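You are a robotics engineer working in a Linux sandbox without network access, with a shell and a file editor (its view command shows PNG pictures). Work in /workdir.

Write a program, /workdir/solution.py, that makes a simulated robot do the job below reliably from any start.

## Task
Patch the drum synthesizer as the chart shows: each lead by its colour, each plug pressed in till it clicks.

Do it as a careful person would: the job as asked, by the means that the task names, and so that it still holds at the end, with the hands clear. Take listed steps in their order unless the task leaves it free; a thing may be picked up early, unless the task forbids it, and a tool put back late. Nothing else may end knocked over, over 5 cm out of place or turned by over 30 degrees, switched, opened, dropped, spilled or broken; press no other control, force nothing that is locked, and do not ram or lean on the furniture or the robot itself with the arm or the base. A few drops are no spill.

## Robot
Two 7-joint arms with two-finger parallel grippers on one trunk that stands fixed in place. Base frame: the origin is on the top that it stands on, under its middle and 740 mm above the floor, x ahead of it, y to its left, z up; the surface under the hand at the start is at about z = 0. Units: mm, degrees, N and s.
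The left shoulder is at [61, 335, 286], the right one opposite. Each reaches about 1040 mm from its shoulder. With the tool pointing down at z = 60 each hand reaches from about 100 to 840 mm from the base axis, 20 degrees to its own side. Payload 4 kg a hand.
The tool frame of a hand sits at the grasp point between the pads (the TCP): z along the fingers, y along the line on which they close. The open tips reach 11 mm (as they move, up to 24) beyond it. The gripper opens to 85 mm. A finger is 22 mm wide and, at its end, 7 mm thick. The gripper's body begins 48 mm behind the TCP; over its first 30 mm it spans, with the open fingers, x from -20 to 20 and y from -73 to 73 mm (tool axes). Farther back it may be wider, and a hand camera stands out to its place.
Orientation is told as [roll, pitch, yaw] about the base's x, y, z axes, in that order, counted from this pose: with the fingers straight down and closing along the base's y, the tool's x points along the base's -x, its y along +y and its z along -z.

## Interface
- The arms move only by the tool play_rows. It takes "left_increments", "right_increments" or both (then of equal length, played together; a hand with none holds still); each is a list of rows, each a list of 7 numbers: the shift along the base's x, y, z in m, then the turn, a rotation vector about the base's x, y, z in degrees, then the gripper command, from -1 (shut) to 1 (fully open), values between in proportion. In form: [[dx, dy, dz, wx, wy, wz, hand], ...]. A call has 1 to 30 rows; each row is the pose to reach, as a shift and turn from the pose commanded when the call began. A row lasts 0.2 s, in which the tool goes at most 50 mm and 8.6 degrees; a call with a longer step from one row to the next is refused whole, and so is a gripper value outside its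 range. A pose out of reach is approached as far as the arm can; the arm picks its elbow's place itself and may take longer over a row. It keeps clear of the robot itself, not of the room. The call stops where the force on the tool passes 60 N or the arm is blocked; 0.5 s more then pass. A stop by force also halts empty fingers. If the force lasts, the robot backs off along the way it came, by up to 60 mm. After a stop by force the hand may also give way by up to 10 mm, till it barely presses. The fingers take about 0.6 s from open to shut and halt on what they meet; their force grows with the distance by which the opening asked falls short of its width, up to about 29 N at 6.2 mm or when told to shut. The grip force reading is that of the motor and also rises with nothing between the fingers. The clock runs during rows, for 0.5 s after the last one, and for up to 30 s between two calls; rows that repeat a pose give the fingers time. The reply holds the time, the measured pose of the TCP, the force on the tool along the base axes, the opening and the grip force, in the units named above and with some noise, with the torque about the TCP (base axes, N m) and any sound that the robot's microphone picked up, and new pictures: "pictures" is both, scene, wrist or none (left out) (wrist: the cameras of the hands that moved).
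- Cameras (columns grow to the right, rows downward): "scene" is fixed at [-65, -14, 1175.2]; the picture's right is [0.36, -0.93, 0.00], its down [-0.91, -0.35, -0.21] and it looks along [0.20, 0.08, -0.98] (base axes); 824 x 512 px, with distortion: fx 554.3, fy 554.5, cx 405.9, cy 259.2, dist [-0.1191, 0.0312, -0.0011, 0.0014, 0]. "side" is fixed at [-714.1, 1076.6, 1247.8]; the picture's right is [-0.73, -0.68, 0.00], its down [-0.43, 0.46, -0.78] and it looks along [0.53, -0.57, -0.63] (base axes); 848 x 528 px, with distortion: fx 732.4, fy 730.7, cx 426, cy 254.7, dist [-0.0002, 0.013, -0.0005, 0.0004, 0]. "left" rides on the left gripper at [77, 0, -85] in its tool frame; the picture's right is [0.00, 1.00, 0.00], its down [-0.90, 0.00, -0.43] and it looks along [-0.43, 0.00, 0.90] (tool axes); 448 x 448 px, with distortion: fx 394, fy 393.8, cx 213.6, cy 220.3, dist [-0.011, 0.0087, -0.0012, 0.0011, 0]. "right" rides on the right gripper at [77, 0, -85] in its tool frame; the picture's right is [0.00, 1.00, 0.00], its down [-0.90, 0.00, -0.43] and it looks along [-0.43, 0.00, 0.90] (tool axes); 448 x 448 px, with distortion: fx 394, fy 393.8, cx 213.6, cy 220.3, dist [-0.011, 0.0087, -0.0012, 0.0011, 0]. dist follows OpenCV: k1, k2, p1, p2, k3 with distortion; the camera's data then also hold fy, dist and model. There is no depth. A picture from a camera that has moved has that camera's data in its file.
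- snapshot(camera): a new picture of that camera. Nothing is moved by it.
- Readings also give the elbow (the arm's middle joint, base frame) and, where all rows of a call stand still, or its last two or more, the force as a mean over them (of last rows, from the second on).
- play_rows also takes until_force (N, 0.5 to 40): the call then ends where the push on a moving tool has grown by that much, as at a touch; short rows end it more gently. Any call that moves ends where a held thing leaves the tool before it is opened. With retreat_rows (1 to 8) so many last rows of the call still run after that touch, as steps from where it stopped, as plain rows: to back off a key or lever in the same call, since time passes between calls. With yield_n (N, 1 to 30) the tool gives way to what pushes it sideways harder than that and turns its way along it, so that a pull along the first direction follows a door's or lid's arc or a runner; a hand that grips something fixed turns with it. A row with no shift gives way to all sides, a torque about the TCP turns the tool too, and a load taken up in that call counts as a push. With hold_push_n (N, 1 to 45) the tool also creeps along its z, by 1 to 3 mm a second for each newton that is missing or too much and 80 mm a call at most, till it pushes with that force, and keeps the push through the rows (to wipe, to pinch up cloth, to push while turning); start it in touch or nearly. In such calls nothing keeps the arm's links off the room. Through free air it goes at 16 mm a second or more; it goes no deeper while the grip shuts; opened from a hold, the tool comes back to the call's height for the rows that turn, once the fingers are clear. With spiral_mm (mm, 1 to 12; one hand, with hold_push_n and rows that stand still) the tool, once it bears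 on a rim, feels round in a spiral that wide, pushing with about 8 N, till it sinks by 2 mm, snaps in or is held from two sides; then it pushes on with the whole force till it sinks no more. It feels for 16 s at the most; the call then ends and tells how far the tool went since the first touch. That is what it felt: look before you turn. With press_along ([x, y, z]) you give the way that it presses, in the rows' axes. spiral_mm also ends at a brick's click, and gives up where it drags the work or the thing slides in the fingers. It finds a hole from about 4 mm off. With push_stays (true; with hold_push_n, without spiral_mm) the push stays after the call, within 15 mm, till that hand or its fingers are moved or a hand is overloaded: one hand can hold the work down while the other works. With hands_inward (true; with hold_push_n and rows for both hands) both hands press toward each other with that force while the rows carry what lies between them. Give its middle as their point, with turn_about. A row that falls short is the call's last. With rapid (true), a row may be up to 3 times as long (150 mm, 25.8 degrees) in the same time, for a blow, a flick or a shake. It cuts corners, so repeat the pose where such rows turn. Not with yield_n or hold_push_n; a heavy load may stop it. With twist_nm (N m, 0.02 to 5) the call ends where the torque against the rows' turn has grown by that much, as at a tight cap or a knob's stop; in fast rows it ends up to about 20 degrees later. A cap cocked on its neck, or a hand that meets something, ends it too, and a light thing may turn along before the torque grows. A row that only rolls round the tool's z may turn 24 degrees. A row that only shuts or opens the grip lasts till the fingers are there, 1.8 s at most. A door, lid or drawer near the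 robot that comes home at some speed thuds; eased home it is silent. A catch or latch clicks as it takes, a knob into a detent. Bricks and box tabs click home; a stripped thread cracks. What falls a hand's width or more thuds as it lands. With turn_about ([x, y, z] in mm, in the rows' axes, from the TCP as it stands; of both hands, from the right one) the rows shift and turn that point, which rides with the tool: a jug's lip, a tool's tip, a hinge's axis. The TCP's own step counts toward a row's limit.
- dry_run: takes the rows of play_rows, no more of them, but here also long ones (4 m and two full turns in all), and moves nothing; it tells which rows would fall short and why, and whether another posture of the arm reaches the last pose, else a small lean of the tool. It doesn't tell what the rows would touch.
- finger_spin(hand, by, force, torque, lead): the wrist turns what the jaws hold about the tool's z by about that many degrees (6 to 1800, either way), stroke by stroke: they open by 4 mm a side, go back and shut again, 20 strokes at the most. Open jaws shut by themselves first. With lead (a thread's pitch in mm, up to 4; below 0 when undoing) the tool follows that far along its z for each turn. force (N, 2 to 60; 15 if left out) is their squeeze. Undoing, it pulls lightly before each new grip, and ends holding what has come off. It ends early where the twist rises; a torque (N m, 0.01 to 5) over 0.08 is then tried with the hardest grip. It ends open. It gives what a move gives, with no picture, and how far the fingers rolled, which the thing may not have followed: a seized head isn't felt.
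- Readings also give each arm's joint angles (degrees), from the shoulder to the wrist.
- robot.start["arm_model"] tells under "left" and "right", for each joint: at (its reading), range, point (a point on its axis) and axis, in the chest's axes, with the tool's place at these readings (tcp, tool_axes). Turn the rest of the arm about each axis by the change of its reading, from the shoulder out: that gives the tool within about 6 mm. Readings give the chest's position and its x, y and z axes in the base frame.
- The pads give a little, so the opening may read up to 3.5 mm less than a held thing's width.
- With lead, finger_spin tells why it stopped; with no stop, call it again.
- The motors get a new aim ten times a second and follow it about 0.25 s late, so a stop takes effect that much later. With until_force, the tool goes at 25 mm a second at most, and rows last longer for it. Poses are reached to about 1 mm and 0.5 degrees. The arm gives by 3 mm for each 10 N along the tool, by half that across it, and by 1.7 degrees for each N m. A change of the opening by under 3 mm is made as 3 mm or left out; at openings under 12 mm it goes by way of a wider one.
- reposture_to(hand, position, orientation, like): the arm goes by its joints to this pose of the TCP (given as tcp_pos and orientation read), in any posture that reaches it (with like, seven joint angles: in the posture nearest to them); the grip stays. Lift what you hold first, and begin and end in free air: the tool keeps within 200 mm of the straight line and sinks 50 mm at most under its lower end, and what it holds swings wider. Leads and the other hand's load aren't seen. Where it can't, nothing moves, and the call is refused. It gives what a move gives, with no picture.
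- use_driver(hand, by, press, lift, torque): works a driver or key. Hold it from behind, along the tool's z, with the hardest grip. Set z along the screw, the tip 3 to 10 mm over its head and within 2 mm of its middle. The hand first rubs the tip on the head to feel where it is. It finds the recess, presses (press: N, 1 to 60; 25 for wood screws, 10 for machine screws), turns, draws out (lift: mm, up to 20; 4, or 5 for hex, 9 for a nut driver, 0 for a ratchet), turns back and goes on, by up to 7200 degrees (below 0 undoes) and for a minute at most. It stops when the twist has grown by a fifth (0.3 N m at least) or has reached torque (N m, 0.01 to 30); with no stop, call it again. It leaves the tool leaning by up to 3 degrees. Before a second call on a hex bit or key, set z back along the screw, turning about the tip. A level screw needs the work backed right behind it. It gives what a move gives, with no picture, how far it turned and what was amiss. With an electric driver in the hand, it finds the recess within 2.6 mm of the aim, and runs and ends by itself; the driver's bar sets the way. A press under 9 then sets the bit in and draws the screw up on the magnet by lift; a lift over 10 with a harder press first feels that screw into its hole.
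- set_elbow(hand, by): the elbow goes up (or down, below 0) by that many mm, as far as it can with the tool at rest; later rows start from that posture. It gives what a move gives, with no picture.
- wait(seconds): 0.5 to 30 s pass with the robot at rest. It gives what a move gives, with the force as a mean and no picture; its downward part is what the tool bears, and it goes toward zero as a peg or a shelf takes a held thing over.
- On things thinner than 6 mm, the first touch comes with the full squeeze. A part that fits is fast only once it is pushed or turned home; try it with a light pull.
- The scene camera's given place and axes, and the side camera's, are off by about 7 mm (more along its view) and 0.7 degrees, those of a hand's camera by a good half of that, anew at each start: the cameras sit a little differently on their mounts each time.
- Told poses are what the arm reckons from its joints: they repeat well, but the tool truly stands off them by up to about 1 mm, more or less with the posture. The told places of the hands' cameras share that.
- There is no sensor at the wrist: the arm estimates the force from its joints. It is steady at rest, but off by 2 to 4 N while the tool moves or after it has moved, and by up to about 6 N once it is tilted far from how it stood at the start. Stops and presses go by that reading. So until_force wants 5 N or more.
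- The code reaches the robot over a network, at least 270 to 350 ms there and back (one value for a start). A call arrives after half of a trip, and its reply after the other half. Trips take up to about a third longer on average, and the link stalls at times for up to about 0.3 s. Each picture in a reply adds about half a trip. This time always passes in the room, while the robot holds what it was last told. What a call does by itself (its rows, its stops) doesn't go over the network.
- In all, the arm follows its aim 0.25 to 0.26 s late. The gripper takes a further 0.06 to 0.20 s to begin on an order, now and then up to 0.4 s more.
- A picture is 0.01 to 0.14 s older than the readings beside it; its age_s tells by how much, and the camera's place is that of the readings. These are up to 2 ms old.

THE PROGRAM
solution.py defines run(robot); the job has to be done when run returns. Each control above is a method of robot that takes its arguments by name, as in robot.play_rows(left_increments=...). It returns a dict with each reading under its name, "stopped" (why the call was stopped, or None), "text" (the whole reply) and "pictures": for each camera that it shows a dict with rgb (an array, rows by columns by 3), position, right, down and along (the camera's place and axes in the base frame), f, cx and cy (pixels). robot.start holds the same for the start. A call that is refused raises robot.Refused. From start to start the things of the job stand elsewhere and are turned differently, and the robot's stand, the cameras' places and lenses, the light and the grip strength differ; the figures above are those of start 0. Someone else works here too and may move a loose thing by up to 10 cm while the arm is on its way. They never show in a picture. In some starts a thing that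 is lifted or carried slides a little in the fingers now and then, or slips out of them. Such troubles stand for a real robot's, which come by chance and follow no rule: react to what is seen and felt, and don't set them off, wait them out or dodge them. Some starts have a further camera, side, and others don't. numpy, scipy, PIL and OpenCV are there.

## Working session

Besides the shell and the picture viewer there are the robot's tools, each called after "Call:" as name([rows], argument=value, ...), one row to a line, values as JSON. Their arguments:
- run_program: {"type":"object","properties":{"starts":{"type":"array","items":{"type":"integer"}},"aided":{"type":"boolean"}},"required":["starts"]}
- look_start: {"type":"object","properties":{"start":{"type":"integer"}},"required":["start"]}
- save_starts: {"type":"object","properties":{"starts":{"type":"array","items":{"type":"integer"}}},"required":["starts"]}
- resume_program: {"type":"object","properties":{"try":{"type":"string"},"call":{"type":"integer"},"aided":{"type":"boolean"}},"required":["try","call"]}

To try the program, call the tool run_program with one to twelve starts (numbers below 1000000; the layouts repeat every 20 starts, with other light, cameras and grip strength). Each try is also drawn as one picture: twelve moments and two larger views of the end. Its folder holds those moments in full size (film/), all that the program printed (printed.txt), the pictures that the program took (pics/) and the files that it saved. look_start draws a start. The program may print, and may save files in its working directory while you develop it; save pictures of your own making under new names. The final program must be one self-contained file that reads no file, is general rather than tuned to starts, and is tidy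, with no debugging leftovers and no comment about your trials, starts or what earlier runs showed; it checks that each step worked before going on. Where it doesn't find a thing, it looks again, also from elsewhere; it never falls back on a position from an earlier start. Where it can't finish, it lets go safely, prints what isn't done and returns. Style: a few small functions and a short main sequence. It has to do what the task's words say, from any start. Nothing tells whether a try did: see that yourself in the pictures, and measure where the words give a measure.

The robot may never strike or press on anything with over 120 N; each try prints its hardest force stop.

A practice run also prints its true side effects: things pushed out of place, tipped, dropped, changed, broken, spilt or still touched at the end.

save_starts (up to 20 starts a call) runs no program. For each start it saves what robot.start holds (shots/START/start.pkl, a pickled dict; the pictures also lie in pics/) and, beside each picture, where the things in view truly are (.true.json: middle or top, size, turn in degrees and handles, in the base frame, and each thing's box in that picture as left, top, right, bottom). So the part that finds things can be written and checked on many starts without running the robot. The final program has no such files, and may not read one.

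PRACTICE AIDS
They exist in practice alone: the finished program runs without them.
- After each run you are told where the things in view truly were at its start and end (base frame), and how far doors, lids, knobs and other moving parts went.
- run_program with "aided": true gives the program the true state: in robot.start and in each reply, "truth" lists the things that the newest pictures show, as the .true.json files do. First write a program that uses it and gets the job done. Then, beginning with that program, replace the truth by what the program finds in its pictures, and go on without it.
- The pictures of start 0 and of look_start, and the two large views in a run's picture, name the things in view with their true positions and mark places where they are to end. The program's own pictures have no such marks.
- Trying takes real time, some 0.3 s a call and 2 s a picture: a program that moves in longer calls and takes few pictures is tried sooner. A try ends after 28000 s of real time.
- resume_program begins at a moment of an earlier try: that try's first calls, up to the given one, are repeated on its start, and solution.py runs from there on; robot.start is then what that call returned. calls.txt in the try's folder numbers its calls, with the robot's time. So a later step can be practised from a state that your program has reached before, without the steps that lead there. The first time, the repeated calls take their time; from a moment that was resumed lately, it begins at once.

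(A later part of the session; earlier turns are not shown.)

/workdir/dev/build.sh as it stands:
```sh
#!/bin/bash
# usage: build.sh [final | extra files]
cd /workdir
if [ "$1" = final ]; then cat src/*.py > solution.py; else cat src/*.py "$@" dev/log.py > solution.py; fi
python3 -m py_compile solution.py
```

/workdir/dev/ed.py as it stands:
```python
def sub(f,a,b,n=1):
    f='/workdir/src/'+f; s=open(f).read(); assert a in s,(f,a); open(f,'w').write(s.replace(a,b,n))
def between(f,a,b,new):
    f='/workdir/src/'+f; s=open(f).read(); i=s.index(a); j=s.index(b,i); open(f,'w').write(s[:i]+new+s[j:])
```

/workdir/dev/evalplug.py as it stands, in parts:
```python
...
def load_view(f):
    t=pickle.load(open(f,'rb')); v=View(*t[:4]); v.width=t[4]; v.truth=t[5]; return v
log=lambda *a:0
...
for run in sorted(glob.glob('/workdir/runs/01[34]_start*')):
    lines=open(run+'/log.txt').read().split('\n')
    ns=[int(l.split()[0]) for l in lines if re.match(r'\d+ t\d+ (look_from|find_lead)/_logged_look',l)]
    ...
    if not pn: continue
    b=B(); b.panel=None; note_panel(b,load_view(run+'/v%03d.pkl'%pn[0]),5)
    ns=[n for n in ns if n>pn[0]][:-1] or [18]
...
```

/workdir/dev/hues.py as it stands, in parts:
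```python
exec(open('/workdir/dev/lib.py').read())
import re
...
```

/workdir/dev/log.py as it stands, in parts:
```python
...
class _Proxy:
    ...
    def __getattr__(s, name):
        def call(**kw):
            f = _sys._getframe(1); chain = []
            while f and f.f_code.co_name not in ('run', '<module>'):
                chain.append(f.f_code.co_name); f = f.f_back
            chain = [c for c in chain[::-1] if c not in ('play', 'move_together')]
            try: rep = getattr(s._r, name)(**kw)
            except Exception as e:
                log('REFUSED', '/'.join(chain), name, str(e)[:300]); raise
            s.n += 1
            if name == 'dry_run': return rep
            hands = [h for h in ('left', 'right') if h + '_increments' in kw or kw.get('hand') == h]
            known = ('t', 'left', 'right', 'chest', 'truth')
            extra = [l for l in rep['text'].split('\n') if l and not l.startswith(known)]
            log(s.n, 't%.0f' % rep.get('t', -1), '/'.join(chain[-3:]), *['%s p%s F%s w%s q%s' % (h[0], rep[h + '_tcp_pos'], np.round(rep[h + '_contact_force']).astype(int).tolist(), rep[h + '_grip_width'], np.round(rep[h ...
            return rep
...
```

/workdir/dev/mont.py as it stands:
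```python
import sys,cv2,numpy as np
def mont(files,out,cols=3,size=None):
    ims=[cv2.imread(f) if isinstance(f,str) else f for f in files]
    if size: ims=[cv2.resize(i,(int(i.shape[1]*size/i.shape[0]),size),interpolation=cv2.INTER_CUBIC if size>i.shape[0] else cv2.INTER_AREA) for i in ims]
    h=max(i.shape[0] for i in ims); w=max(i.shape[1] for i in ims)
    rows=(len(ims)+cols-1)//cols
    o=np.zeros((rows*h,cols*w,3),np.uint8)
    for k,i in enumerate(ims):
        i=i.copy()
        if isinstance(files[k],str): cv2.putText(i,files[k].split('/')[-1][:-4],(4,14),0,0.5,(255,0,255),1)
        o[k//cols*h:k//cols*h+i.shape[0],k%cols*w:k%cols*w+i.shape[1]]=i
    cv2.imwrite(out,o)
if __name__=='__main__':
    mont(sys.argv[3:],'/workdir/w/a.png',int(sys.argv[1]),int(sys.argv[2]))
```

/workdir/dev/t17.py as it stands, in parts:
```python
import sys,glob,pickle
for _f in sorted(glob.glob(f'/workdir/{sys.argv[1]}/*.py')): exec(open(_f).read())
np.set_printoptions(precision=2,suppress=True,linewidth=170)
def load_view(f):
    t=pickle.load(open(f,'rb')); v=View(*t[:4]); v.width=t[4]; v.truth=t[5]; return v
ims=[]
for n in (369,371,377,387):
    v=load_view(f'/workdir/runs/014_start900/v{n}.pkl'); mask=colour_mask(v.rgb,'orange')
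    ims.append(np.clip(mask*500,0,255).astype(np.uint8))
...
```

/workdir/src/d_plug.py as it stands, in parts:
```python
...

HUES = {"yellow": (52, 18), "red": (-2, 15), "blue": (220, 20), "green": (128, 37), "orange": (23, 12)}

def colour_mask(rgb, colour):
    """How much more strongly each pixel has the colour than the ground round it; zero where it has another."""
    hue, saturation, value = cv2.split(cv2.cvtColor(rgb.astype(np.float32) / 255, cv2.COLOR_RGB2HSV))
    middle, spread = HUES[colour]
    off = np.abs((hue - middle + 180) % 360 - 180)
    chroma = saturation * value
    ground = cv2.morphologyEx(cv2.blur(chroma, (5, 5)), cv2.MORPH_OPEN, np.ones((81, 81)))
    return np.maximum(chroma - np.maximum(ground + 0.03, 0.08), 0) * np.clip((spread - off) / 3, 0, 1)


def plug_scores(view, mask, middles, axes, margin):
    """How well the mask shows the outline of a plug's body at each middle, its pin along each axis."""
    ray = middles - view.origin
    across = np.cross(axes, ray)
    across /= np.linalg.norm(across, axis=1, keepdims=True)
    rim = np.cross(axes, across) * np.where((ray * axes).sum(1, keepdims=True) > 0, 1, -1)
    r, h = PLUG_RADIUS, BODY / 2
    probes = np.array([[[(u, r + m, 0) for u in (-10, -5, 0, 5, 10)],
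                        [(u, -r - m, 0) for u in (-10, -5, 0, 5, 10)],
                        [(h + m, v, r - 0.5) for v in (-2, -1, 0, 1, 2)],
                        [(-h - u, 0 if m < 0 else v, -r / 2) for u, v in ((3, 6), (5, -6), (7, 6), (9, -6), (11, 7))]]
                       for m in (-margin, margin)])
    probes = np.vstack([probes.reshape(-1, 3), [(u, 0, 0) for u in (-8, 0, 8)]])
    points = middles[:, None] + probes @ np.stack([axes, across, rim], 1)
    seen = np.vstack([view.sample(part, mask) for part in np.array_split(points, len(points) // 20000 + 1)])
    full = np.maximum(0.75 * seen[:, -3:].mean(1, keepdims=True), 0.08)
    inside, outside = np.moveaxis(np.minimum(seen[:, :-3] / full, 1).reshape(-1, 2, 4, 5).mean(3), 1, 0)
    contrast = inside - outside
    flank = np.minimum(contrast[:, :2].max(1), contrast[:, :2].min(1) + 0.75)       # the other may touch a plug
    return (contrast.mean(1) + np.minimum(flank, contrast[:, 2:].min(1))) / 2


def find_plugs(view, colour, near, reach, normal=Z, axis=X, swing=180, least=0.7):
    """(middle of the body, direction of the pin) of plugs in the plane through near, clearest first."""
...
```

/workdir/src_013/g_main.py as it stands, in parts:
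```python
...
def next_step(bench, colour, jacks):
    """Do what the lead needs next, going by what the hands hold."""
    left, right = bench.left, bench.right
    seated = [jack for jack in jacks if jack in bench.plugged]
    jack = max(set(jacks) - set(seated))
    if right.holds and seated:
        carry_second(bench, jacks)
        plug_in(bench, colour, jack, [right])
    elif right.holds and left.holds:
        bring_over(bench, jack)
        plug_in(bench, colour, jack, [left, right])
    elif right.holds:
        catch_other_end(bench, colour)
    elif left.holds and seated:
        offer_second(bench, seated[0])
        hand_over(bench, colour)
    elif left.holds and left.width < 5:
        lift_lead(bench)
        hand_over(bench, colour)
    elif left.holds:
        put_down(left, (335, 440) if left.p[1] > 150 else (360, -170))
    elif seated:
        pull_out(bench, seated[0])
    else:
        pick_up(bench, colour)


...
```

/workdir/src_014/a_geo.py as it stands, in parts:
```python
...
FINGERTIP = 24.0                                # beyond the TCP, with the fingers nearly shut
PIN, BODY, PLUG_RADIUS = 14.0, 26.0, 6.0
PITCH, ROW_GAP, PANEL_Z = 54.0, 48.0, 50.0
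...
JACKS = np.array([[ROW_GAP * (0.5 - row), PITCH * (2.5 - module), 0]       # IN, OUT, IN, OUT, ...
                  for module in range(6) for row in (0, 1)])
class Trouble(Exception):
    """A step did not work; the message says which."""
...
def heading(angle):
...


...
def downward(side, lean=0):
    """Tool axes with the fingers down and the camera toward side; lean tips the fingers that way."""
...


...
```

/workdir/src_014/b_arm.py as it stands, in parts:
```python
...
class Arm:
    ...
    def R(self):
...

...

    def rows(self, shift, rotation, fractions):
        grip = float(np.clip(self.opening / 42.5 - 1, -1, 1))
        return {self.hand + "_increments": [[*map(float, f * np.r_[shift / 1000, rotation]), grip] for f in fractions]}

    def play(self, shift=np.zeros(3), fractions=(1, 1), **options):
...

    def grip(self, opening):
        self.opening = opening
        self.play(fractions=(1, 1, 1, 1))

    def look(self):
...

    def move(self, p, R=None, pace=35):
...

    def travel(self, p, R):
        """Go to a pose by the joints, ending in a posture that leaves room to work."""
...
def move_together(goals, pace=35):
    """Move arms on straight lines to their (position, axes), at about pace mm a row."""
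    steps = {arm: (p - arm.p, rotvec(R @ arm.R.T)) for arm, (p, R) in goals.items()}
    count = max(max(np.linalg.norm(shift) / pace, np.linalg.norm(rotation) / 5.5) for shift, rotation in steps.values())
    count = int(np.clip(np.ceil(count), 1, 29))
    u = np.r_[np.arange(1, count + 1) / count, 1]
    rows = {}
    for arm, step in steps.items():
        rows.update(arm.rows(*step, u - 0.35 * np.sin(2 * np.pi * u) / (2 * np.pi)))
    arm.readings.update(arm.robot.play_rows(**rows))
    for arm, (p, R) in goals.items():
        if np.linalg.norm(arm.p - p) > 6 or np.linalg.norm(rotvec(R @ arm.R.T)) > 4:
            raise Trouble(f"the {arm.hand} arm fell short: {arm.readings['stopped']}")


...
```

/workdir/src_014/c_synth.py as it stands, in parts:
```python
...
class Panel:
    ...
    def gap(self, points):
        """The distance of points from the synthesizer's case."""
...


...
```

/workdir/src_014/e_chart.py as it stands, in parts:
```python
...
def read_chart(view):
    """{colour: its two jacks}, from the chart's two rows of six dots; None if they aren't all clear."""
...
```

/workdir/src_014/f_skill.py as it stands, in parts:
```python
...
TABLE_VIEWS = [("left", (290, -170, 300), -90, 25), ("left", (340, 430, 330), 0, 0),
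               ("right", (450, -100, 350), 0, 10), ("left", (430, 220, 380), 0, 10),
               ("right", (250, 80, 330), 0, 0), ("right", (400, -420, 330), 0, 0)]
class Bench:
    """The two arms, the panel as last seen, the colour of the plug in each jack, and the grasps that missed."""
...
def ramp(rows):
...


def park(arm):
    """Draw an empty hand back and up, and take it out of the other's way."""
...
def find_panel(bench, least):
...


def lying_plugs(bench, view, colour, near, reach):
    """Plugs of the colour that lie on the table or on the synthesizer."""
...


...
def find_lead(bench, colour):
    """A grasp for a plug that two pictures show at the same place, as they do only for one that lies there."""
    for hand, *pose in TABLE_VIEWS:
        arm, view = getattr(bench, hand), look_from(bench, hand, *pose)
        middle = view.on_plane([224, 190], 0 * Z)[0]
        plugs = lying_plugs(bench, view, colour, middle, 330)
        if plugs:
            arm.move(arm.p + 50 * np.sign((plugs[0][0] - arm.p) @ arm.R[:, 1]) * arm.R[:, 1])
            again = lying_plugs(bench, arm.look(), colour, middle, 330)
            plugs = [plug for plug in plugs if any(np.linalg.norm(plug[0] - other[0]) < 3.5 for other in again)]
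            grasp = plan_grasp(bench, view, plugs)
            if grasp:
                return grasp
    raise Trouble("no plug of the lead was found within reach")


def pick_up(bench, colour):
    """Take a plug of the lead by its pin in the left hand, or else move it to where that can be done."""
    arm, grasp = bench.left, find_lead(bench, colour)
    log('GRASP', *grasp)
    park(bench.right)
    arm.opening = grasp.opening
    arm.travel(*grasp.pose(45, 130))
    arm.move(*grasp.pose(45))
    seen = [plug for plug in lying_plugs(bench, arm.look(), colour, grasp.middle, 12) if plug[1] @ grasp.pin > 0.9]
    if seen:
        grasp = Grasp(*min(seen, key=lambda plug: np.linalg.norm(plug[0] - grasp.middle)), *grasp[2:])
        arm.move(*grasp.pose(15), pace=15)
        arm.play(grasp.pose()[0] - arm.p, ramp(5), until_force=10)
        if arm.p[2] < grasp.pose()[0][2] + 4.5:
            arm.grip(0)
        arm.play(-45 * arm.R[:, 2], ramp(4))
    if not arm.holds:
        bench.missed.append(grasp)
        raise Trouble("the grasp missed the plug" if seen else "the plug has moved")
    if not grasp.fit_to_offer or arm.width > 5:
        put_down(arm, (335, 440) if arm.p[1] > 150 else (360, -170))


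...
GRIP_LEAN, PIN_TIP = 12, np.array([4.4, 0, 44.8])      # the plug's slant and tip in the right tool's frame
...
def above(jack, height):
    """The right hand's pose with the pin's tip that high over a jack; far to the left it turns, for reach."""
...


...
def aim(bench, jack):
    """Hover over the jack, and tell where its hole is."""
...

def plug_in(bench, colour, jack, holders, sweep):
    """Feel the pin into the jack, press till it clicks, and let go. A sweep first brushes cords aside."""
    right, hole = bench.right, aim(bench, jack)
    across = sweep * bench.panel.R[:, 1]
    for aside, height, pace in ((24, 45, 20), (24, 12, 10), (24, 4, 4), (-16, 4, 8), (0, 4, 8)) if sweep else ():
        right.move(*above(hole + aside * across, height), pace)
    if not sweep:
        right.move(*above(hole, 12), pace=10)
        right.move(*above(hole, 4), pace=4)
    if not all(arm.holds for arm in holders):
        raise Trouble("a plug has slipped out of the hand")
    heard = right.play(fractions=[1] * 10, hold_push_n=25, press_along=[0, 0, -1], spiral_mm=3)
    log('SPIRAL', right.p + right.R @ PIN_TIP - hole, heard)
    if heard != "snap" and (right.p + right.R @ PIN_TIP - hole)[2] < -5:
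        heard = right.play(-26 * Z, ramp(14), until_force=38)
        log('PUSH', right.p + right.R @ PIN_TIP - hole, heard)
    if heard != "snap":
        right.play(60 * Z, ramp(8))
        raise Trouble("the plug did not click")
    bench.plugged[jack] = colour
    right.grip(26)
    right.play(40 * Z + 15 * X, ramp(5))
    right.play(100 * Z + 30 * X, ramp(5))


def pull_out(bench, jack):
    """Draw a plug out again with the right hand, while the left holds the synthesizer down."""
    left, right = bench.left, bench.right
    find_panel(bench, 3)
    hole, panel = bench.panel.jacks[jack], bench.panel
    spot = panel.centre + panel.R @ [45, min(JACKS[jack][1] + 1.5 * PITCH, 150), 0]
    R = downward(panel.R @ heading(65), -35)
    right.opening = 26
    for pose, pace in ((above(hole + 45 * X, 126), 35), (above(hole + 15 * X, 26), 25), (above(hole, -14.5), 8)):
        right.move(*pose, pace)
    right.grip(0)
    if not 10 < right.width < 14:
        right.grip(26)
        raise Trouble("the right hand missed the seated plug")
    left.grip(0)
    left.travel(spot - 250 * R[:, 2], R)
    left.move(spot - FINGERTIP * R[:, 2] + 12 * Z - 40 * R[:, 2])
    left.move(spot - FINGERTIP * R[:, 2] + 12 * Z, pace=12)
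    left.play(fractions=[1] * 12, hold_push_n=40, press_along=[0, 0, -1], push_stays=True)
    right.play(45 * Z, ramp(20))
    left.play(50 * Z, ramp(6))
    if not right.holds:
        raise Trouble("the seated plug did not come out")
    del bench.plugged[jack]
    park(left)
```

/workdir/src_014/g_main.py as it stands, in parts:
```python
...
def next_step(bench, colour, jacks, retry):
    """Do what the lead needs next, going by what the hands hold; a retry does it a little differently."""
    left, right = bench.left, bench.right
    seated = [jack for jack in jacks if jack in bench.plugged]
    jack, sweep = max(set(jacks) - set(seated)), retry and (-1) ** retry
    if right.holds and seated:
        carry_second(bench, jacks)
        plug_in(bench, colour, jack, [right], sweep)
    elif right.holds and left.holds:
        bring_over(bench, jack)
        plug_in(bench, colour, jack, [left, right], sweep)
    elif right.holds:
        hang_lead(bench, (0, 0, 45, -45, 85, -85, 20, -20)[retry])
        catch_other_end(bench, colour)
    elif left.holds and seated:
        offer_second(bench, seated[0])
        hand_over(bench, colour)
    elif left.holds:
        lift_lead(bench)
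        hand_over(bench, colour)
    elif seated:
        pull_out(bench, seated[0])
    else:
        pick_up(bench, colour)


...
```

View /workdir/w/a.png

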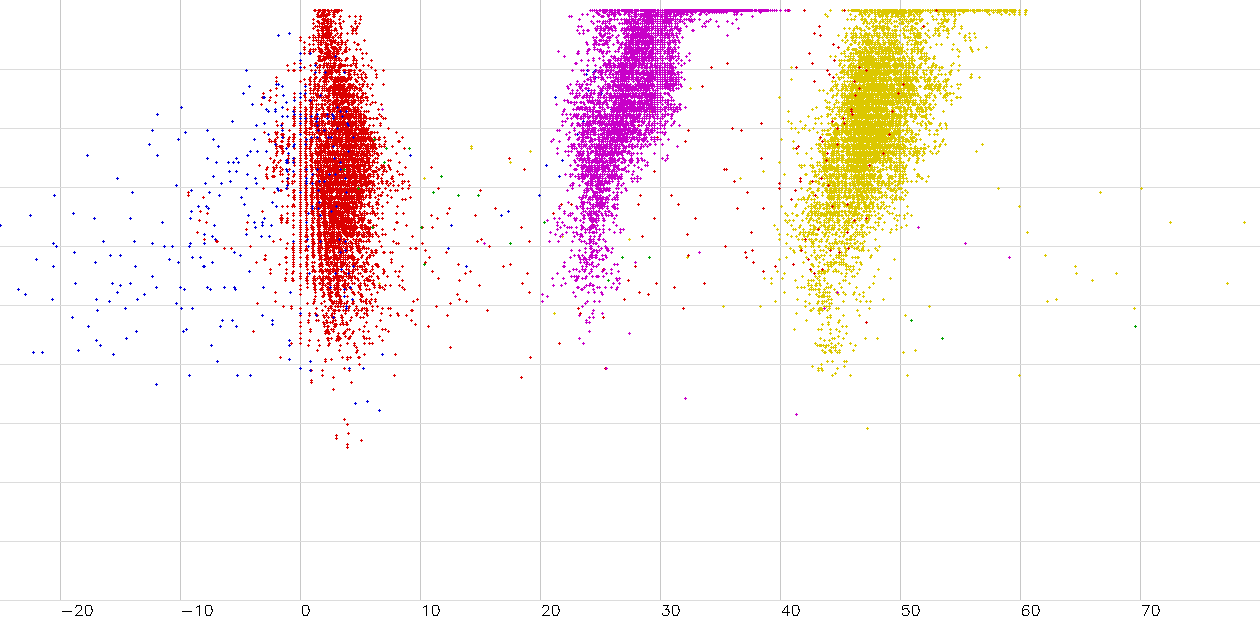

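```bash
cd /workdir && python3 - <<'E'
exec(open('/workdir/dev/ed.py').read())
sub('d_plug.py','"yellow": (52, 18), "red": (-2, 15), "blue": (220, 20), "green": (128, 37), "orange": (23, 12)','"yellow": (52, 17), "red": (-1, 15), "blue": (220, 20), "green": (128, 37), "orange": (25, 12)')
sub('d_plug.py','''    middle, spread = HUES[colour]
''','''    hue -= np.interp(value, [0.5, 0.96, 1], [-2, 2.5, 7])        # hues drift with brightness, most where red clips
    middle, spread = HUES[colour]
''')
sub('d_plug.py','''    flank = np.minimum(contrast[:, :2].max(1), contrast[:, :2].min(1) + 0.75)       # the other may touch a plug
''','''    flank = np.minimum(contrast[:, :2].max(1), contrast[:, :2].min(1) + 0.3)        # one may lie beside another plug
''')
E
cp -r src w/src_b; sed -i 's/min(1) + 0.3)/min(1) + 0.0)/' w/src_b/d_plug.py
(timeout 550 python3 dev/evalplug.py w/src_b 5 > w/e0.txt 2>&1 &  timeout 550 python3 dev/evalplug.py src 5 > w/e1.txt 2>&1; wait); tail -12 w/e0.txt | cut -c1-600; echo; tail -12 w/e1.txt | cut -c1-600; python3 dev/t17.py src | cut -c1-40
cat > dev/t13.py <<'E'
exec(open('/workdir/dev/lib.py').read())
import re
good=dict(yellow=[0,5],red=[1,8],blue=[2,9],green=[3,6],orange=[7,10])
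for run in sorted(glob.glob('/workdir/runs/01[0-9]_start*')):
    ns=[]
    for l in open(run+'/log.txt'):
        if re.match(r'\d+ t\d+ .*look_from/_logged_look/look r',l): break
        if re.match(r'\d+ t\d+ .*look_from/_logged_look/look l',l): ns.append(int(l.split()[0]))
    out=''
    for n in ns:
        p=read_chart(load_view(run+'/v%03d.pkl'%n)); out+='+' if p==good else ('-' if p is None else 'WRONG')
    print(run.split('/')[-1].replace('start',''),out,end=' | ')
E
python3 dev/t13.py
```

```text
miss 014_start900 387 orange [ 256. -209.    6.] []
miss 014_start900 387 orange [ 272. -205.    6.] []
{'true': 218, 'found': 216, 'false': 89} err mean 1.45 p95 3.01 time 102
Counter({('orange', 54.0): 47, ('red', 6.0): 12, ('orange', 6.0): 11, ('yellow', 6.0): 10, ('yellow', 54.0): 4, ('blue', 6.0): 4, ('green', 6.0): 1})
[('3_start14', 569, 'red', [166.0, 178.0, 6.0]), ('3_start14', 592, 'red', [166.0, 178.0, 6.0]), ('3_start15', 530, 'yellow', [299.0, -141.0, 6.0]), ('3_start15', 530, 'yellow', [212.0, -138.0, 6.0]), ('3_start15', 530, 'yellow', [313.0, 237.0, 6.0]), ('3_start15', 530, 'blue', [161.0, -42.0, 6.0]), ('3_start15', 530, 'orange', [165.0, 22.0, 6.0]), ('13_start2', 186, 'red', [161.0, 274.0, 6.0]), ('13_start2', 186, 'orange', [171.0, 325.0, 6.0]), ('13_start6', 186, 'yellow', [167.0, 172.0, 6.0]), ('13_start6', 186, 'red', [162.0, 296.0, 6.0]), ('13_start6', 186, 'orange', [158.0, 337.0, 6.0])]

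{'true': 218, 'found': 218, 'false': 105} err mean 1.47 p95 3.16 time 115
Counter({('orange', 54.0): 57, ('orange', 6.0): 14, ('red', 6.0): 12, ('yellow', 6.0): 10, ('yellow', 54.0): 7, ('blue', 6.0): 4, ('green', 6.0): 1})
[('3_start14', 569, 'red', [166.0, 178.0, 6.0]), ('3_start14', 592, 'red', [166.0, 178.0, 6.0]), ('3_start15', 205, 'orange', [162.0, -104.0, 6.0]), ('3_start15', 530, 'yellow', [299.0, -140.0, 6.0]), ('3_start15', 530, 'yellow', [313.0, 237.0, 6.0]), ('3_start15', 530, 'yellow', [157.0, 85.0, 6.0]), ('3_start15', 530, 'blue', [161.0, -42.0, 6.0]), ('3_start15', 530, 'orange', [165.0, 22.0, 6.0]), ('13_start2', 186, 'red', [161.0, 274.0, 6.0]), ('13_start2', 186, 'orange', [171.0, 325.0, 6.0]), ('13_start6', 186, 'yellow', [167.0, 172.0, 6.0]), ('13_start6', 186, 'red', [162.0, 296.0, 6.0])]
369 0.99; 369 0.99; [(array([ 271.68, -2
371 0.98; 371 0.99; [(array([ 271.62, -2
377 0.85; 377 0.8; [(array([ 254.59, -21
387 0.84; 387 0.82; [(array([ 256.3 , -2
010_0 + | 010_1 + | Traceback (most recent call last):
  File "/workdir/dev/t13.py", line 6, in <module>
    for l in open(run+'/log.txt'):
             ~~~~^^^^^^^^^^^^^^^^
FileNotFoundError: [Errno 2] No such file or directory: '/workdir/runs/011_start1/log.txt'
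```

```bash
cd /workdir && python3 - <<'E'
exec(open('/workdir/dev/ed.py').read())
between('f_skill.py','def lying_plugs','\n\n# ------','''def lying_plugs(bench, view, colour, near, reach):
    """Plugs of the colour that lie on the table, in plain sight, or on the panel between its wooden cheeks."""
    panel = bench.panel
    low, high = (find_plugs(view, colour, np.r_[near[:2], floor + PLUG_RADIUS], reach) for floor in (0, PANEL_Z - 2))
    return ([plug for plug in low if panel.gap(np.linspace(plug[0], view.origin, 100)).min() > 0]
            + [plug for plug in high if panel.gap(plug[0]) < 8 and abs((plug[0] - panel.centre) @ panel.R[:, 1]) < 155])
''')
E
sed -i "s#glob.glob('/workdir/runs/01\[0-9\]_start\*')#glob.glob('/workdir/runs/01[02-9]_start*')#" dev/t13.py
(timeout 550 python3 dev/evalplug.py src 5 > w/e1.txt 2>&1 & python3 dev/t13.py; wait); echo; tail -12 w/e1.txt | cut -c1-900
```

```text
010_0 + | 010_1 + | 012_2 + | 012_3 + | 012_4 --+ | 013_10 + | 013_11 + | 013_14 + | 013_15 + | 013_2 + | 013_5 + | 013_6 + | 013_7 + | 013_8 +---++ | 013_9 + | 014_10 + | 014_1001 + | 014_14 + | 014_15 + | 014_312 + | 014_413 + | 014_516 + | 014_617 + | 014_718 + | 014_8 + | 014_819 + | 014_900 + | 
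{'true': 218, 'found': 218, 'false': 7} err mean 1.47 p95 3.16 time 103
Counter({('red', 6.0): 3, ('orange', 6.0): 2, ('orange', 54.0): 1, ('yellow', 6.0): 1})
[('4_start14', 191, 'red', [384.0, -222.0, 6.0]), ('_start900', 380, 'yellow', [486.0, 396.0, 6.0]), ('_start900', 380, 'red', [522.0, 232.0, 6.0]), ('_start900', 380, 'orange', [521.0, 139.0, 6.0]), ('_start900', 382, 'red', [522.0, 255.0, 6.0]), ('_start900', 382, 'orange', [520.0, 162.0, 6.0])]
```

```bash
cd /workdir && cat > dev/x1.py <<'E'

def run(robot):
    bench = Bench(robot); right = bench.right; right.opening = 0
    def truth(tag):
        v = right.look(); log(tag, right.p, right.width, [(t['centre'], t['tilt']) for t in right.readings.get('truth') or [] if 'red patch plug' in t['name']])
    truth('start')
    right.grip(18)
    right.play((107 - right.p[2]) * Z, ramp(6))
    truth('raised')
    right.grip(0)
    truth('shut')
    for k in range(2):
        log('HEARD', right.play(-30 * Z, ramp(15), until_force=40))
        truth('pushed')
    right.grip(26)
    right.play(40 * Z + 15 * X, ramp(5))
    truth('left')
E
dev/build.sh dev/x1.py; sed -n 174,176p runs/014_start312/calls.txt
```

```text
174 360.5 s play_rows
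175 364.3 s play_rows
176 367.0 s play_rows
```

Call:
resume_program(try="014_start312", call=175, aided=true)

```text
start 312: the program ran to its end; ended at 390 s after 13 calls; force stops 0; side effects: none; picture: runs/015_start312/film.png
truly, at the start (base frame, mm): yellow patch lead middle [323.0, -251.0, 3.0]; yellow patch plug middle [304.0, -147.0, 6.0], turned 5.0 degrees; yellow patch plug middle [344.0, -148.0, 6.0], turned 0.0 degrees; red patch lead middle [195.0, -267.0, 3.0]; red patch plug middle [165.0, -167.0, 6.0], turned 25.0 degrees; red patch plug middle [204.0, -161.0, 6.0], turned 11.0 degrees; blue patch lead middle [296.0, 521.0, 3.0]; blue patch plug middle [265.0, 421.0, 6.0], turned 159.0 degrees; blue patch plug middle [230.0, 440.0, 6.0], turned 154.0 degrees; green patch lead middle [183.0, 476.0, 3.0]; green patch plug middle [202.0, 373.0, 6.0], turned -173.0 degrees; green patch plug middle [162.0, 373.0, 6.0], turned -178.0 degrees; orange patch lead middle [258.0, -260.0, 3.0]; orange patch plug middle [235.0, -156.0, 6.0], turned 4.0 degrees; orange patch plug middle [275.0, -156.0, 6.0], turned 2.0 degrees; patch chart middle [515.0, 321.0, 133.0], turned -91.0 degrees
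truly, at the end (base frame, mm): yellow patch lead middle [178.0, 207.0, 75.0]; yellow patch plug middle [193.0, 138.0, 61.0], turned -89.0 degrees; yellow patch plug middle [248.0, 243.0, 61.0], turned -2.0 degrees; red patch lead middle [185.0, 120.0, 94.0]; red patch plug middle [200.0, 246.0, 64.0], turned -18.0 degrees; red patch plug middle [234.0, 28.0, 61.0], turned -90.0 degrees; blue patch lead middle [296.0, 521.0, 3.0]; blue patch plug middle [265.0, 421.0, 6.0], turned 159.0 degrees; blue patch plug middle [230.0, 440.0, 6.0], turned 154.0 degrees; green patch lead middle [183.0, 476.0, 3.0]; green patch plug middle [202.0, 373.0, 6.0], turned -173.0 degrees; green patch plug middle [162.0, 373.0, 6.0], turned -178.0 degrees; orange patch lead middle [263.0, -261.0, 3.0]; orange patch plug middle [240.0, -158.0, 6.0], turned 146.0 degrees; orange patch plug middle [275.0, -156.0, 6.0], turned 10.0 degrees; drum synthesizer middle [241.0, 108.0, 32.0], turned -94.0 degrees
```

```bash
cd /workdir; sed 's/_logged_look\///; s/, /,/g; s/ q\[[^]]*\]//g' runs/015_start312/log.txt | cut -c1-200; python3 dev/mont.py 3 400 runs/015_start312/v*.png
```

```text
1 t366 truth/look r p[207.1,244.7,79.7] F[1,-2,4] w11.9
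start [207.1,244.7,79.7] 11.9 [([201.0,246.0,64.0],1),([234.0,27.0,61.0],0)]
2 t368 grip r p[207.3,244.9,78.7] F[2,0,3] w18.4
3 t370  r p[207.2,245.1,107.0] F[2,-1,-2] w18.4
4 t371 truth/look r p[207.2,245.0,106.8] F[2,-1,-2] w18.4
raised [207.2,245.0,106.8] 18.4 [([200.0,246.0,64.0],2),([234.0,27.0,61.0],0)]
5 t373 grip r p[207.1,244.8,106.6] F[1,-1,-1] w6.5
6 t374 truth/look r p[207.2,244.8,106.6] F[1,-1,-1] w6.5
shut [207.2,244.8,106.6] 6.5 [([201.0,246.0,64.0],1),([234.0,27.0,61.0],0)]
7 t378  r p[207.5,245.2,106.7] F[1,-1,2] w6.5 stopped in row 14 (right hand): the force on the tool changed by as much as was asked; the commanded pose now lies on the row's line,as far along as the t
HEARD None
8 t380 truth/look r p[207.5,245.2,106.7] F[1,-1,2] w6.5
pushed [207.5,245.2,106.7] 6.5 [([201.0,246.0,64.0],1),([234.0,27.0,61.0],0)]
9 t383  r p[207.6,245.3,106.8] F[1,-2,1] w6.5 stopped in row 14 (right hand): the force on the tool changed by as much as was asked; the commanded pose now lies on the row's line,as far along as the t
HEARD None
10 t385 truth/look r p[207.6,245.3,106.8] F[1,-2,1] w6.5
pushed [207.6,245.3,106.8] 6.5 [([201.0,247.0,64.0],1),([234.0,28.0,61.0],0)]
11 t387 grip r p[207.7,245.3,106.8] F[1,0,0] w25.8
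12 t389  r p[222.5,245.6,146.7] F[0,0,-1] w25.8
13 t390 truth/look r p[222.5,245.5,146.5] F[0,0,-1] w25.8
left [222.5,245.5,146.5] 25.8 [([200.0,246.0,64.0],1),([234.0,28.0,61.0],0)]
```

View /workdir/w/a.png

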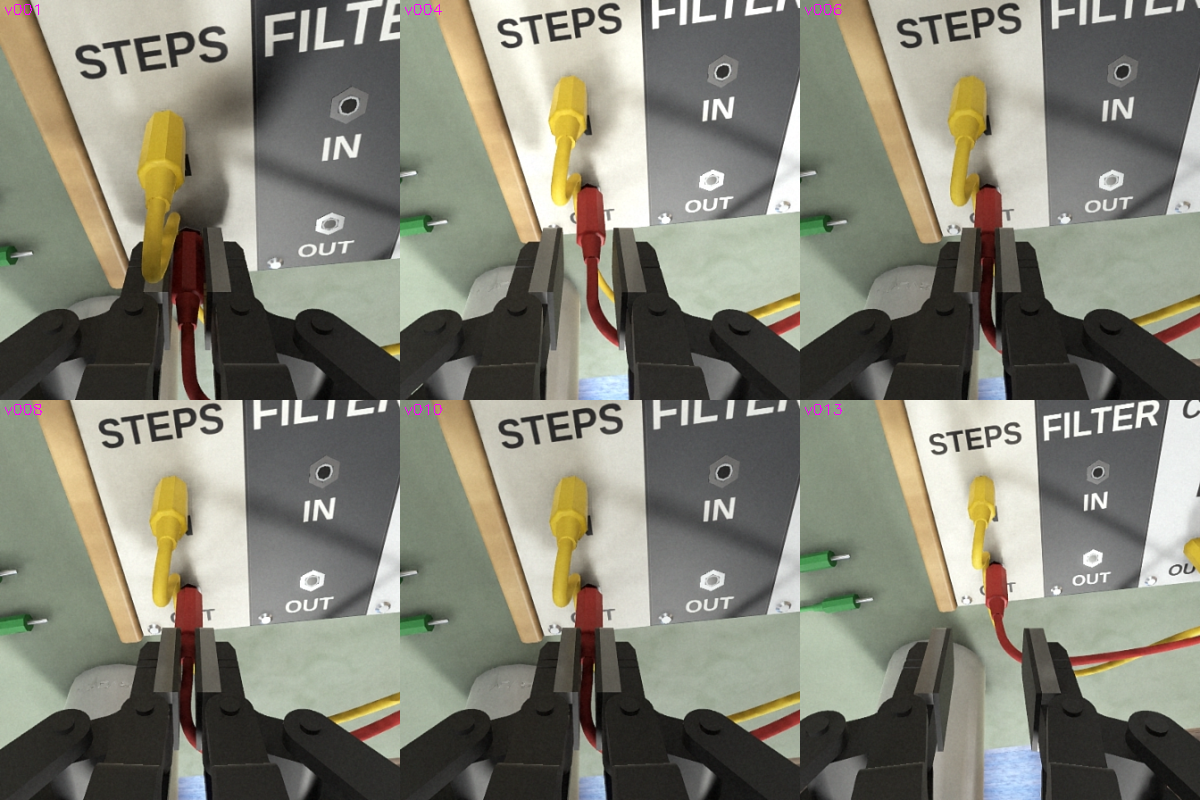

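```bash
cd /workdir && python3 - <<'E'
exec(open('/workdir/dev/ed.py').read())
between('f_skill.py','def plug_in(','def pull_out(','''def tip_height(arm, hole):
    return (arm.p + arm.R @ PIN_TIP - hole)[2]


def press(arm, hole):
    """Feel the pin into the hole and press it home; whether it clicked."""
    arm.move(*above(hole, 4), pace=4)
    heard = arm.play(fractions=[1] * 10, hold_push_n=25, press_along=[0, 0, -1], spiral_mm=3)
    log('SPIRAL', arm.p + arm.R @ PIN_TIP - hole, heard)
    if heard != "snap" and tip_height(arm, hole) < -5:
        heard = arm.play(-26 * Z, ramp(14), until_force=38)
        log('PUSH', arm.p + arm.R @ PIN_TIP - hole, heard)
    return heard == "snap"


def ease_out(arm, hole):
    """Grip anew a plug that stands short of home, and lift it by a light pull; whether it came."""
    arm.grip(20)
    arm.move(*above(hole, -11), pace=4)
    arm.grip(0)
    arm.play(12.5 * Z, ramp(8), until_force=7)
    return tip_height(arm, hole) > -3


def stir(arm, hole, radius):
    """Circle outward from the hole with the pin, to push away a cord that lies there."""
    arm.move(*above(hole, 1))
    share = np.linspace(0, 1, 28)
    arm.trace([radius * min(1.3 * s + 0.15, 1) * heading(720 * s) - np.clip(8 * s - 3, 0, 1.5) * Z for s in share])
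    arm.play(5 * Z)


def plug_in(bench, colour, jack, holders):
    """Press the plug into the jack till it clicks, and let go."""
    right, hole = bench.right, aim(bench, jack)
    right.move(*above(hole, 12), pace=10)
    if not all(arm.holds for arm in holders):
        raise Trouble("a plug has slipped out of the hand")
    for radius in (18, 22, 22):
        clicked = press(right, hole)
        if clicked or tip_height(right, hole) > -5 or not ease_out(right, hole):
            break
        stir(right, hole, radius)
    if tip_height(right, hole) > -5:
        right.play(60 * Z, ramp(8))
        raise Trouble("the plug did not go in")
    bench.plugged[jack] = colour
    right.grip(26)
    right.play(40 * Z + 15 * X, ramp(5))
    right.play(100 * Z + 30 * X, ramp(5))
    if not clicked:
        pull_out(bench, jack)


''')
between('b_arm.py','    def rows(self','    def grip(','''    def rows(self, shifts, rotations):
        grip = float(np.clip(self.opening / 42.5 - 1, -1, 1))
        return {self.hand + "_increments": [[*row, grip] for row in np.c_[shifts / 1000, rotations].tolist()]}

    def trace(self, shifts, **options):
        """Pass through these shifts from the present pose; tells what was heard."""
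        shifts = np.array(shifts)
        self.readings.update(self.robot.play_rows(**self.rows(shifts, 0 * shifts), **options))
        return self.readings.pop("heard", None)

    def play(self, shift=np.zeros(3), fractions=(1, 1), **options):
        return self.trace(np.outer(fractions, shift), **options)

''')
sub('b_arm.py','''    rows = {}
    for arm, step in steps.items():
        rows.update(arm.rows(*step, u - 0.35 * np.sin(2 * np.pi * u) / (2 * np.pi)))
''','''    eased, rows = u - 0.35 * np.sin(2 * np.pi * u) / (2 * np.pi), {}
    for arm, (shift, rotation) in steps.items():
        rows.update(arm.rows(np.outer(eased, shift), np.outer(eased, rotation)))
''')
sub('g_main.py','''    jack, sweep = max(set(jacks) - set(seated)), retry and (-1) ** retry
''','''    jack = max(set(jacks) - set(seated))
''')
sub('g_main.py',', sweep)',')',2)
E
sed -i "s/('play', 'move_together')/('play', 'trace', 'move_together')/" dev/log.py
cat > dev/x1.py <<'E'

def run(robot):
    bench = Bench(robot); right = bench.right; right.opening = 0
    def truth(tag):
        v = right.look(); log(tag, right.p, right.width, [(t['centre'], t['tilt']) for t in right.readings.get('truth') or [] if 'red patch plug' in t['name']])
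    hole = np.r_[(right.p + right.R @ PIN_TIP)[:2], 50]
    for radius in (18, 22, 22):
        log('EASE', ease_out(right, hole)); truth('eased')
        stir(right, hole, radius); truth('stirred')
        if press(right, hole): break
    truth('pressed')
    right.grip(26)
    right.play(40 * Z + 15 * X, ramp(5))
    truth('left')
E
dev/build.sh dev/x1.py
```

```text
(no output)
```

Call:
resume_program(try="014_start312", call=175, aided=true)

```text
start 312: the program ran to its end; ended at 396 s after 15 calls; force stops 0; side effects: none; picture: runs/016_start312/film.png
truly, at the start (base frame, mm): yellow patch lead middle [323.0, -251.0, 3.0]; yellow patch plug middle [304.0, -147.0, 6.0], turned 5.0 degrees; yellow patch plug middle [344.0, -148.0, 6.0], turned 0.0 degrees; red patch lead middle [195.0, -267.0, 3.0]; red patch plug middle [165.0, -167.0, 6.0], turned 25.0 degrees; red patch plug middle [204.0, -161.0, 6.0], turned 11.0 degrees; blue patch lead middle [296.0, 521.0, 3.0]; blue patch plug middle [265.0, 421.0, 6.0], turned 159.0 degrees; blue patch plug middle [230.0, 440.0, 6.0], turned 154.0 degrees; green patch lead middle [183.0, 476.0, 3.0]; green patch plug middle [202.0, 373.0, 6.0], turned -173.0 degrees; green patch plug middle [162.0, 373.0, 6.0], turned -178.0 degrees; orange patch lead middle [258.0, -260.0, 3.0]; orange patch plug middle [235.0, -156.0, 6.0], turned 4.0 degrees; orange patch plug middle [275.0, -156.0, 6.0], turned 2.0 degrees; patch chart middle [515.0, 321.0, 133.0], turned -91.0 degrees
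truly, at the end (base frame, mm): yellow patch lead middle [178.0, 208.0, 75.0]; yellow patch plug middle [193.0, 138.0, 61.0], turned -89.0 degrees; yellow patch plug middle [248.0, 243.0, 61.0], turned -3.0 degrees; red patch lead middle [184.0, 119.0, 90.0]; red patch plug middle [200.0, 246.0, 61.0], turned -17.0 degrees; red patch plug middle [234.0, 27.0, 61.0], turned -90.0 degrees; blue patch lead middle [296.0, 521.0, 3.0]; blue patch plug middle [265.0, 421.0, 6.0], turned 159.0 degrees; blue patch plug middle [230.0, 440.0, 6.0], turned 154.0 degrees; green patch lead middle [183.0, 476.0, 3.0]; green patch plug middle [202.0, 373.0, 6.0], turned -173.0 degrees; green patch plug middle [162.0, 373.0, 6.0], turned -178.0 degrees; orange patch lead middle [263.0, -261.0, 3.0]; orange patch plug middle [240.0, -158.0, 6.0], turned 146.0 degrees; orange patch plug middle [275.0, -156.0, 6.0], turned 10.0 degrees; drum synthesizer middle [241.0, 108.0, 32.0], turned -94.0 degrees
```

```bash
cd /workdir; r=$(ls -d runs/*_start312 | tail -1); sed 's/_logged_look\///; s/, /,/g; s/ q\[[^]]*\]//g' $r/log.txt | grep -v truth/look | cut -c1-130; python3 dev/mont.py 4 400 $r/v*.png
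```

```text
1 t366 ease_out/grip r p[207.4,244.7,78.7] F[1,0,1] w20.4
2 t368 ease_out/move r p[205.8,245.2,83.6] F[1,0,1] w20.4
3 t369 ease_out/grip r p[205.8,245.2,83.4] F[1,-1,1] w11.9
4 t371 ease_out r p[205.8,245.2,83.6] F[1,-1,1] w11.9 stopped in row 4 (right hand): the force on the tool changed by as much as w
EASE False
eased [205.8,245.2,83.6] 11.9 [([201.0,246.0,64.0],0),([234.0,27.0,61.0],0)]
6 t374 stir/move r p[205.2,244.8,95.3] F[1,1,0] w11.9
7 t380 stir r p[223.4,243.9,94.4] F[0,-2,0] w11.9
8 t381 stir r p[223.4,245.3,99.1] F[1,-1,0] w11.9
stirred [223.6,245.2,99.0] 11.9 [([219.0,246.0,80.0],1),([234.0,27.0,61.0],0)]
10 t385 press/move r p[205.7,245.2,99.0] F[2,-1,1] w11.9
11 t389 press r p[205.8,245.2,80.2] F[1,-2,1] w11.9 heard: snap stopped in row 10 (right hand): it sank and bears again,or is held
SPIRAL [-1.0,0.0,-14.4] snap
pressed [205.8,245.2,80.2] 11.9 [([201.0,246.0,61.0],0),([234.0,27.0,61.0],0)]
13 t392 grip r p[206.1,245.1,80.7] F[1,-1,2] w26.5
14 t394  r p[220.9,245.3,120.1] F[1,0,1] w26.5
left [220.8,245.2,119.8] 26.5 [([200.0,246.0,61.0],0),([234.0,27.0,61.0],0)]
```

View /workdir/w/a.png

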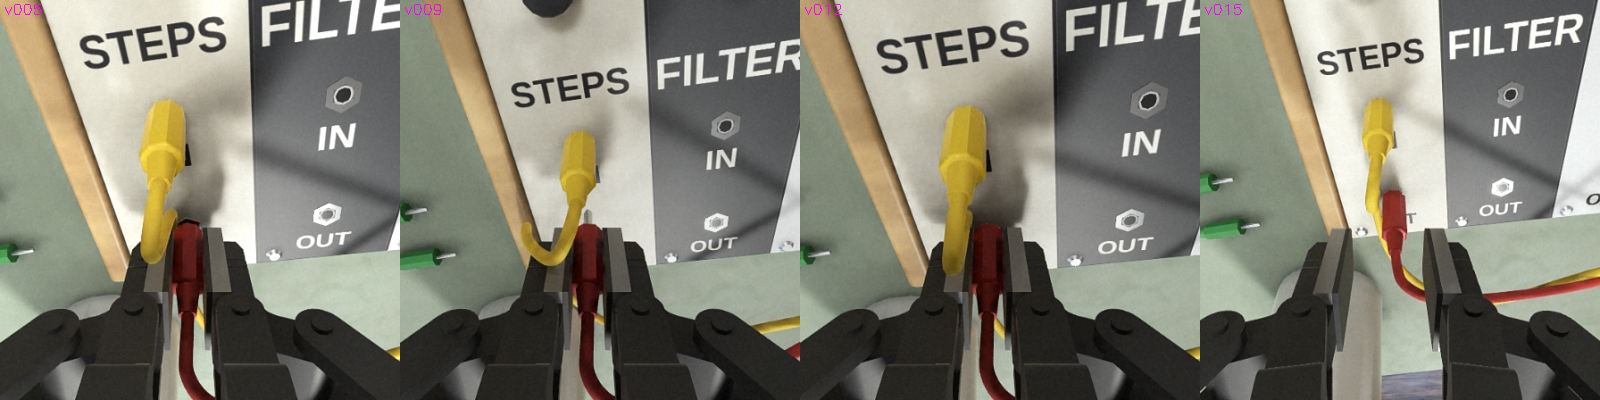

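```bash
cd /workdir && python3 - <<'E'
exec(open('/workdir/dev/ed.py').read())
s=open('/workdir/src/f_skill.py').read()
s=s[:s.index('def tip_height(')]+'''def tip_height(arm, hole):
    return (arm.p + arm.R @ PIN_TIP - hole)[2]


def press(arm, hole, spiral):
    """Feel the pin into the hole and press it home; whether it clicked."""
    arm.move(*above(hole, 4), pace=4)
    heard = arm.play(fractions=[1] * 10, hold_push_n=25, press_along=[0, 0, -1], spiral_mm=spiral)
    log('SPIRAL', arm.p + arm.R @ PIN_TIP - hole, heard)
    if heard != "snap" and tip_height(arm, hole) < -5:
        heard = arm.play(-26 * Z, ramp(14), until_force=38)
        log('PUSH', arm.p + arm.R @ PIN_TIP - hole, heard)
    return heard == "snap"


def grip_standing(arm, hole, depth):
    """Take hold of a plug that stands that deep in its jack."""
    arm.grip(22)
    arm.move(*above(hole, -depth), pace=8)
    arm.grip(0)
    if not 10 < arm.width < 14:
        arm.grip(26)
        raise Trouble("the right hand missed the standing plug")


def pull_hard(bench, jack):
    """Pull the gripped plug out of its jack, while the left hand holds the synthesizer down."""
    left, right, panel = bench.left, bench.right, bench.panel
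    spot = panel.centre + panel.R @ [45, min(JACKS[jack][1] + 1.5 * PITCH, 150), 12]
    R = downward(panel.R @ heading(65), -35)
    try:
        park(left)
        left.grip(0)
        left.travel(spot - 250 * R[:, 2], R)
        left.move(spot - (FINGERTIP + 40) * R[:, 2])
        left.move(spot - FINGERTIP * R[:, 2], pace=12)
    except (Trouble, left.robot.Refused):
        right.grip(26)
        raise
    left.play(fractions=[1] * 12, hold_push_n=40, press_along=[0, 0, -1], push_stays=True)
    right.play(45 * Z, ramp(20))
    left.play(50 * Z, ramp(6))
    if not right.holds:
        raise Trouble("the plug did not come out")
    bench.plugged.pop(jack, None)
    park(left)


def clear_jack(bench, jack, hole):
    """Lift a plug that stands short of home, and circle outward with its pin to push a cord from under it."""
    right = bench.right
    grip_standing(right, hole, 11)
    height = right.p[2]
    right.play(15 * Z, ramp(8))
    if right.p[2] < height + 12.8:          # the arm sags: the synthesizer hangs on the plug
        log('STUCK')
        right.play(-15 * Z, ramp(8))
        bench.plugged[jack] = None
        pull_hard(bench, jack)
    right.move(*above(hole, 1), pace=8)
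    right.trace([min(26 * s + 3, 20) * heading(720 * s) - np.clip(8 * s - 3, 0, 1.5) * Z for s in ramp(28)])
    right.play(5 * Z)


def plug_in(bench, colour, jack, holders):
    """Press the plug into the jack till it clicks, and let go."""
    right, hole = bench.right, aim(bench, jack)
    right.move(*above(hole, 12), pace=10)
    for spiral in (3, 5, 7):
        if not all(arm.holds for arm in holders):
            break
        if press(right, hole, spiral):
            bench.plugged[jack] = colour
            right.grip(26)
            right.play(40 * Z + 15 * X, ramp(5))
            right.play(100 * Z + 30 * X, ramp(5))
            return
        if tip_height(right, hole) < -5:
            clear_jack(bench, jack, hole)
    right.play(60 * Z, ramp(8))
    raise Trouble("the plug did not click")


def pull_out(bench, jack):
    """Take the seated plug of a lead whose other end is loose, so as to begin that lead anew."""
    find_panel(bench, 3)
    right, hole = bench.right, bench.panel.jacks[jack]
    right.opening = 26
    right.move(*above(hole + 45 * X, 126))
    right.move(*above(hole + 15 * X, 26), pace=25)
    grip_standing(right, hole, 14.5)
    pull_hard(bench, jack)


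'''
open('/workdir/src/f_skill.py','w').write(s)
sub('f_skill.py','def lying_plugs(bench, view, colour, near, reach):','def lying_plugs(bench, view, colour, near, reach, least):')
sub('f_skill.py','''    low, high = (find_plugs(view, colour, np.r_[near[:2], floor + PLUG_RADIUS], reach) for floor in (0, PANEL_Z - 2))
''','''    low, high = (find_plugs(view, colour, np.r_[near[:2], floor + PLUG_RADIUS], reach, least=least)
                 for floor in (0, PANEL_Z - 2))
''')
sub('f_skill.py','for hand, *pose in TABLE_VIEWS:','for least, (hand, *pose) in product((0.7, 0.5), TABLE_VIEWS):')
sub('f_skill.py','colour, middle, 330)','colour, middle, 330, least)',2)
sub('f_skill.py','''    seen = [plug for plug in lying_plugs(bench, arm.look(), colour, grasp.middle, 12) if plug[1] @ grasp.pin > 0.9]
''','''    seen = [plug for plug in lying_plugs(bench, arm.look(), colour, grasp.middle, 12, 0.5) if plug[1] @ grasp.pin > 0.9]
''')
E
grep -n "plugged" src/*.py
```

```text
src/f_skill.py:16:        self.panel, self.plugged, self.missed = None, {}, []
src/f_skill.py:100:    posts += [(bench.panel.jacks[jack] + 50 * Z, 6, 0) for jack in bench.plugged]
src/f_skill.py:328:    """Bring the free end of a half plugged lead to where the right hand reaches it."""
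src/f_skill.py:336:    """Carry the free end of a half plugged lead to between its two jacks."""
src/f_skill.py:401:    bench.plugged.pop(jack, None)
src/f_skill.py:414:        bench.plugged[jack] = None
src/f_skill.py:429:            bench.plugged[jack] = colour
src/g_main.py:6:    seated = [jack for jack in jacks if jack in bench.plugged]
src/g_main.py:52:        if all(jack in bench.plugged for jack in jacks):
src/g_main.py:65:    for jack in set(empty) & set(bench.plugged):
src/g_main.py:67:        if view.sample(body, colour_mask(view.rgb, bench.plugged[jack])).max() < 0.1:
src/g_main.py:68:            del bench.plugged[jack]
src/g_main.py:85:        undone = [colour for colour, jacks in patch.items() if not set(jacks) <= set(bench.plugged)]
```

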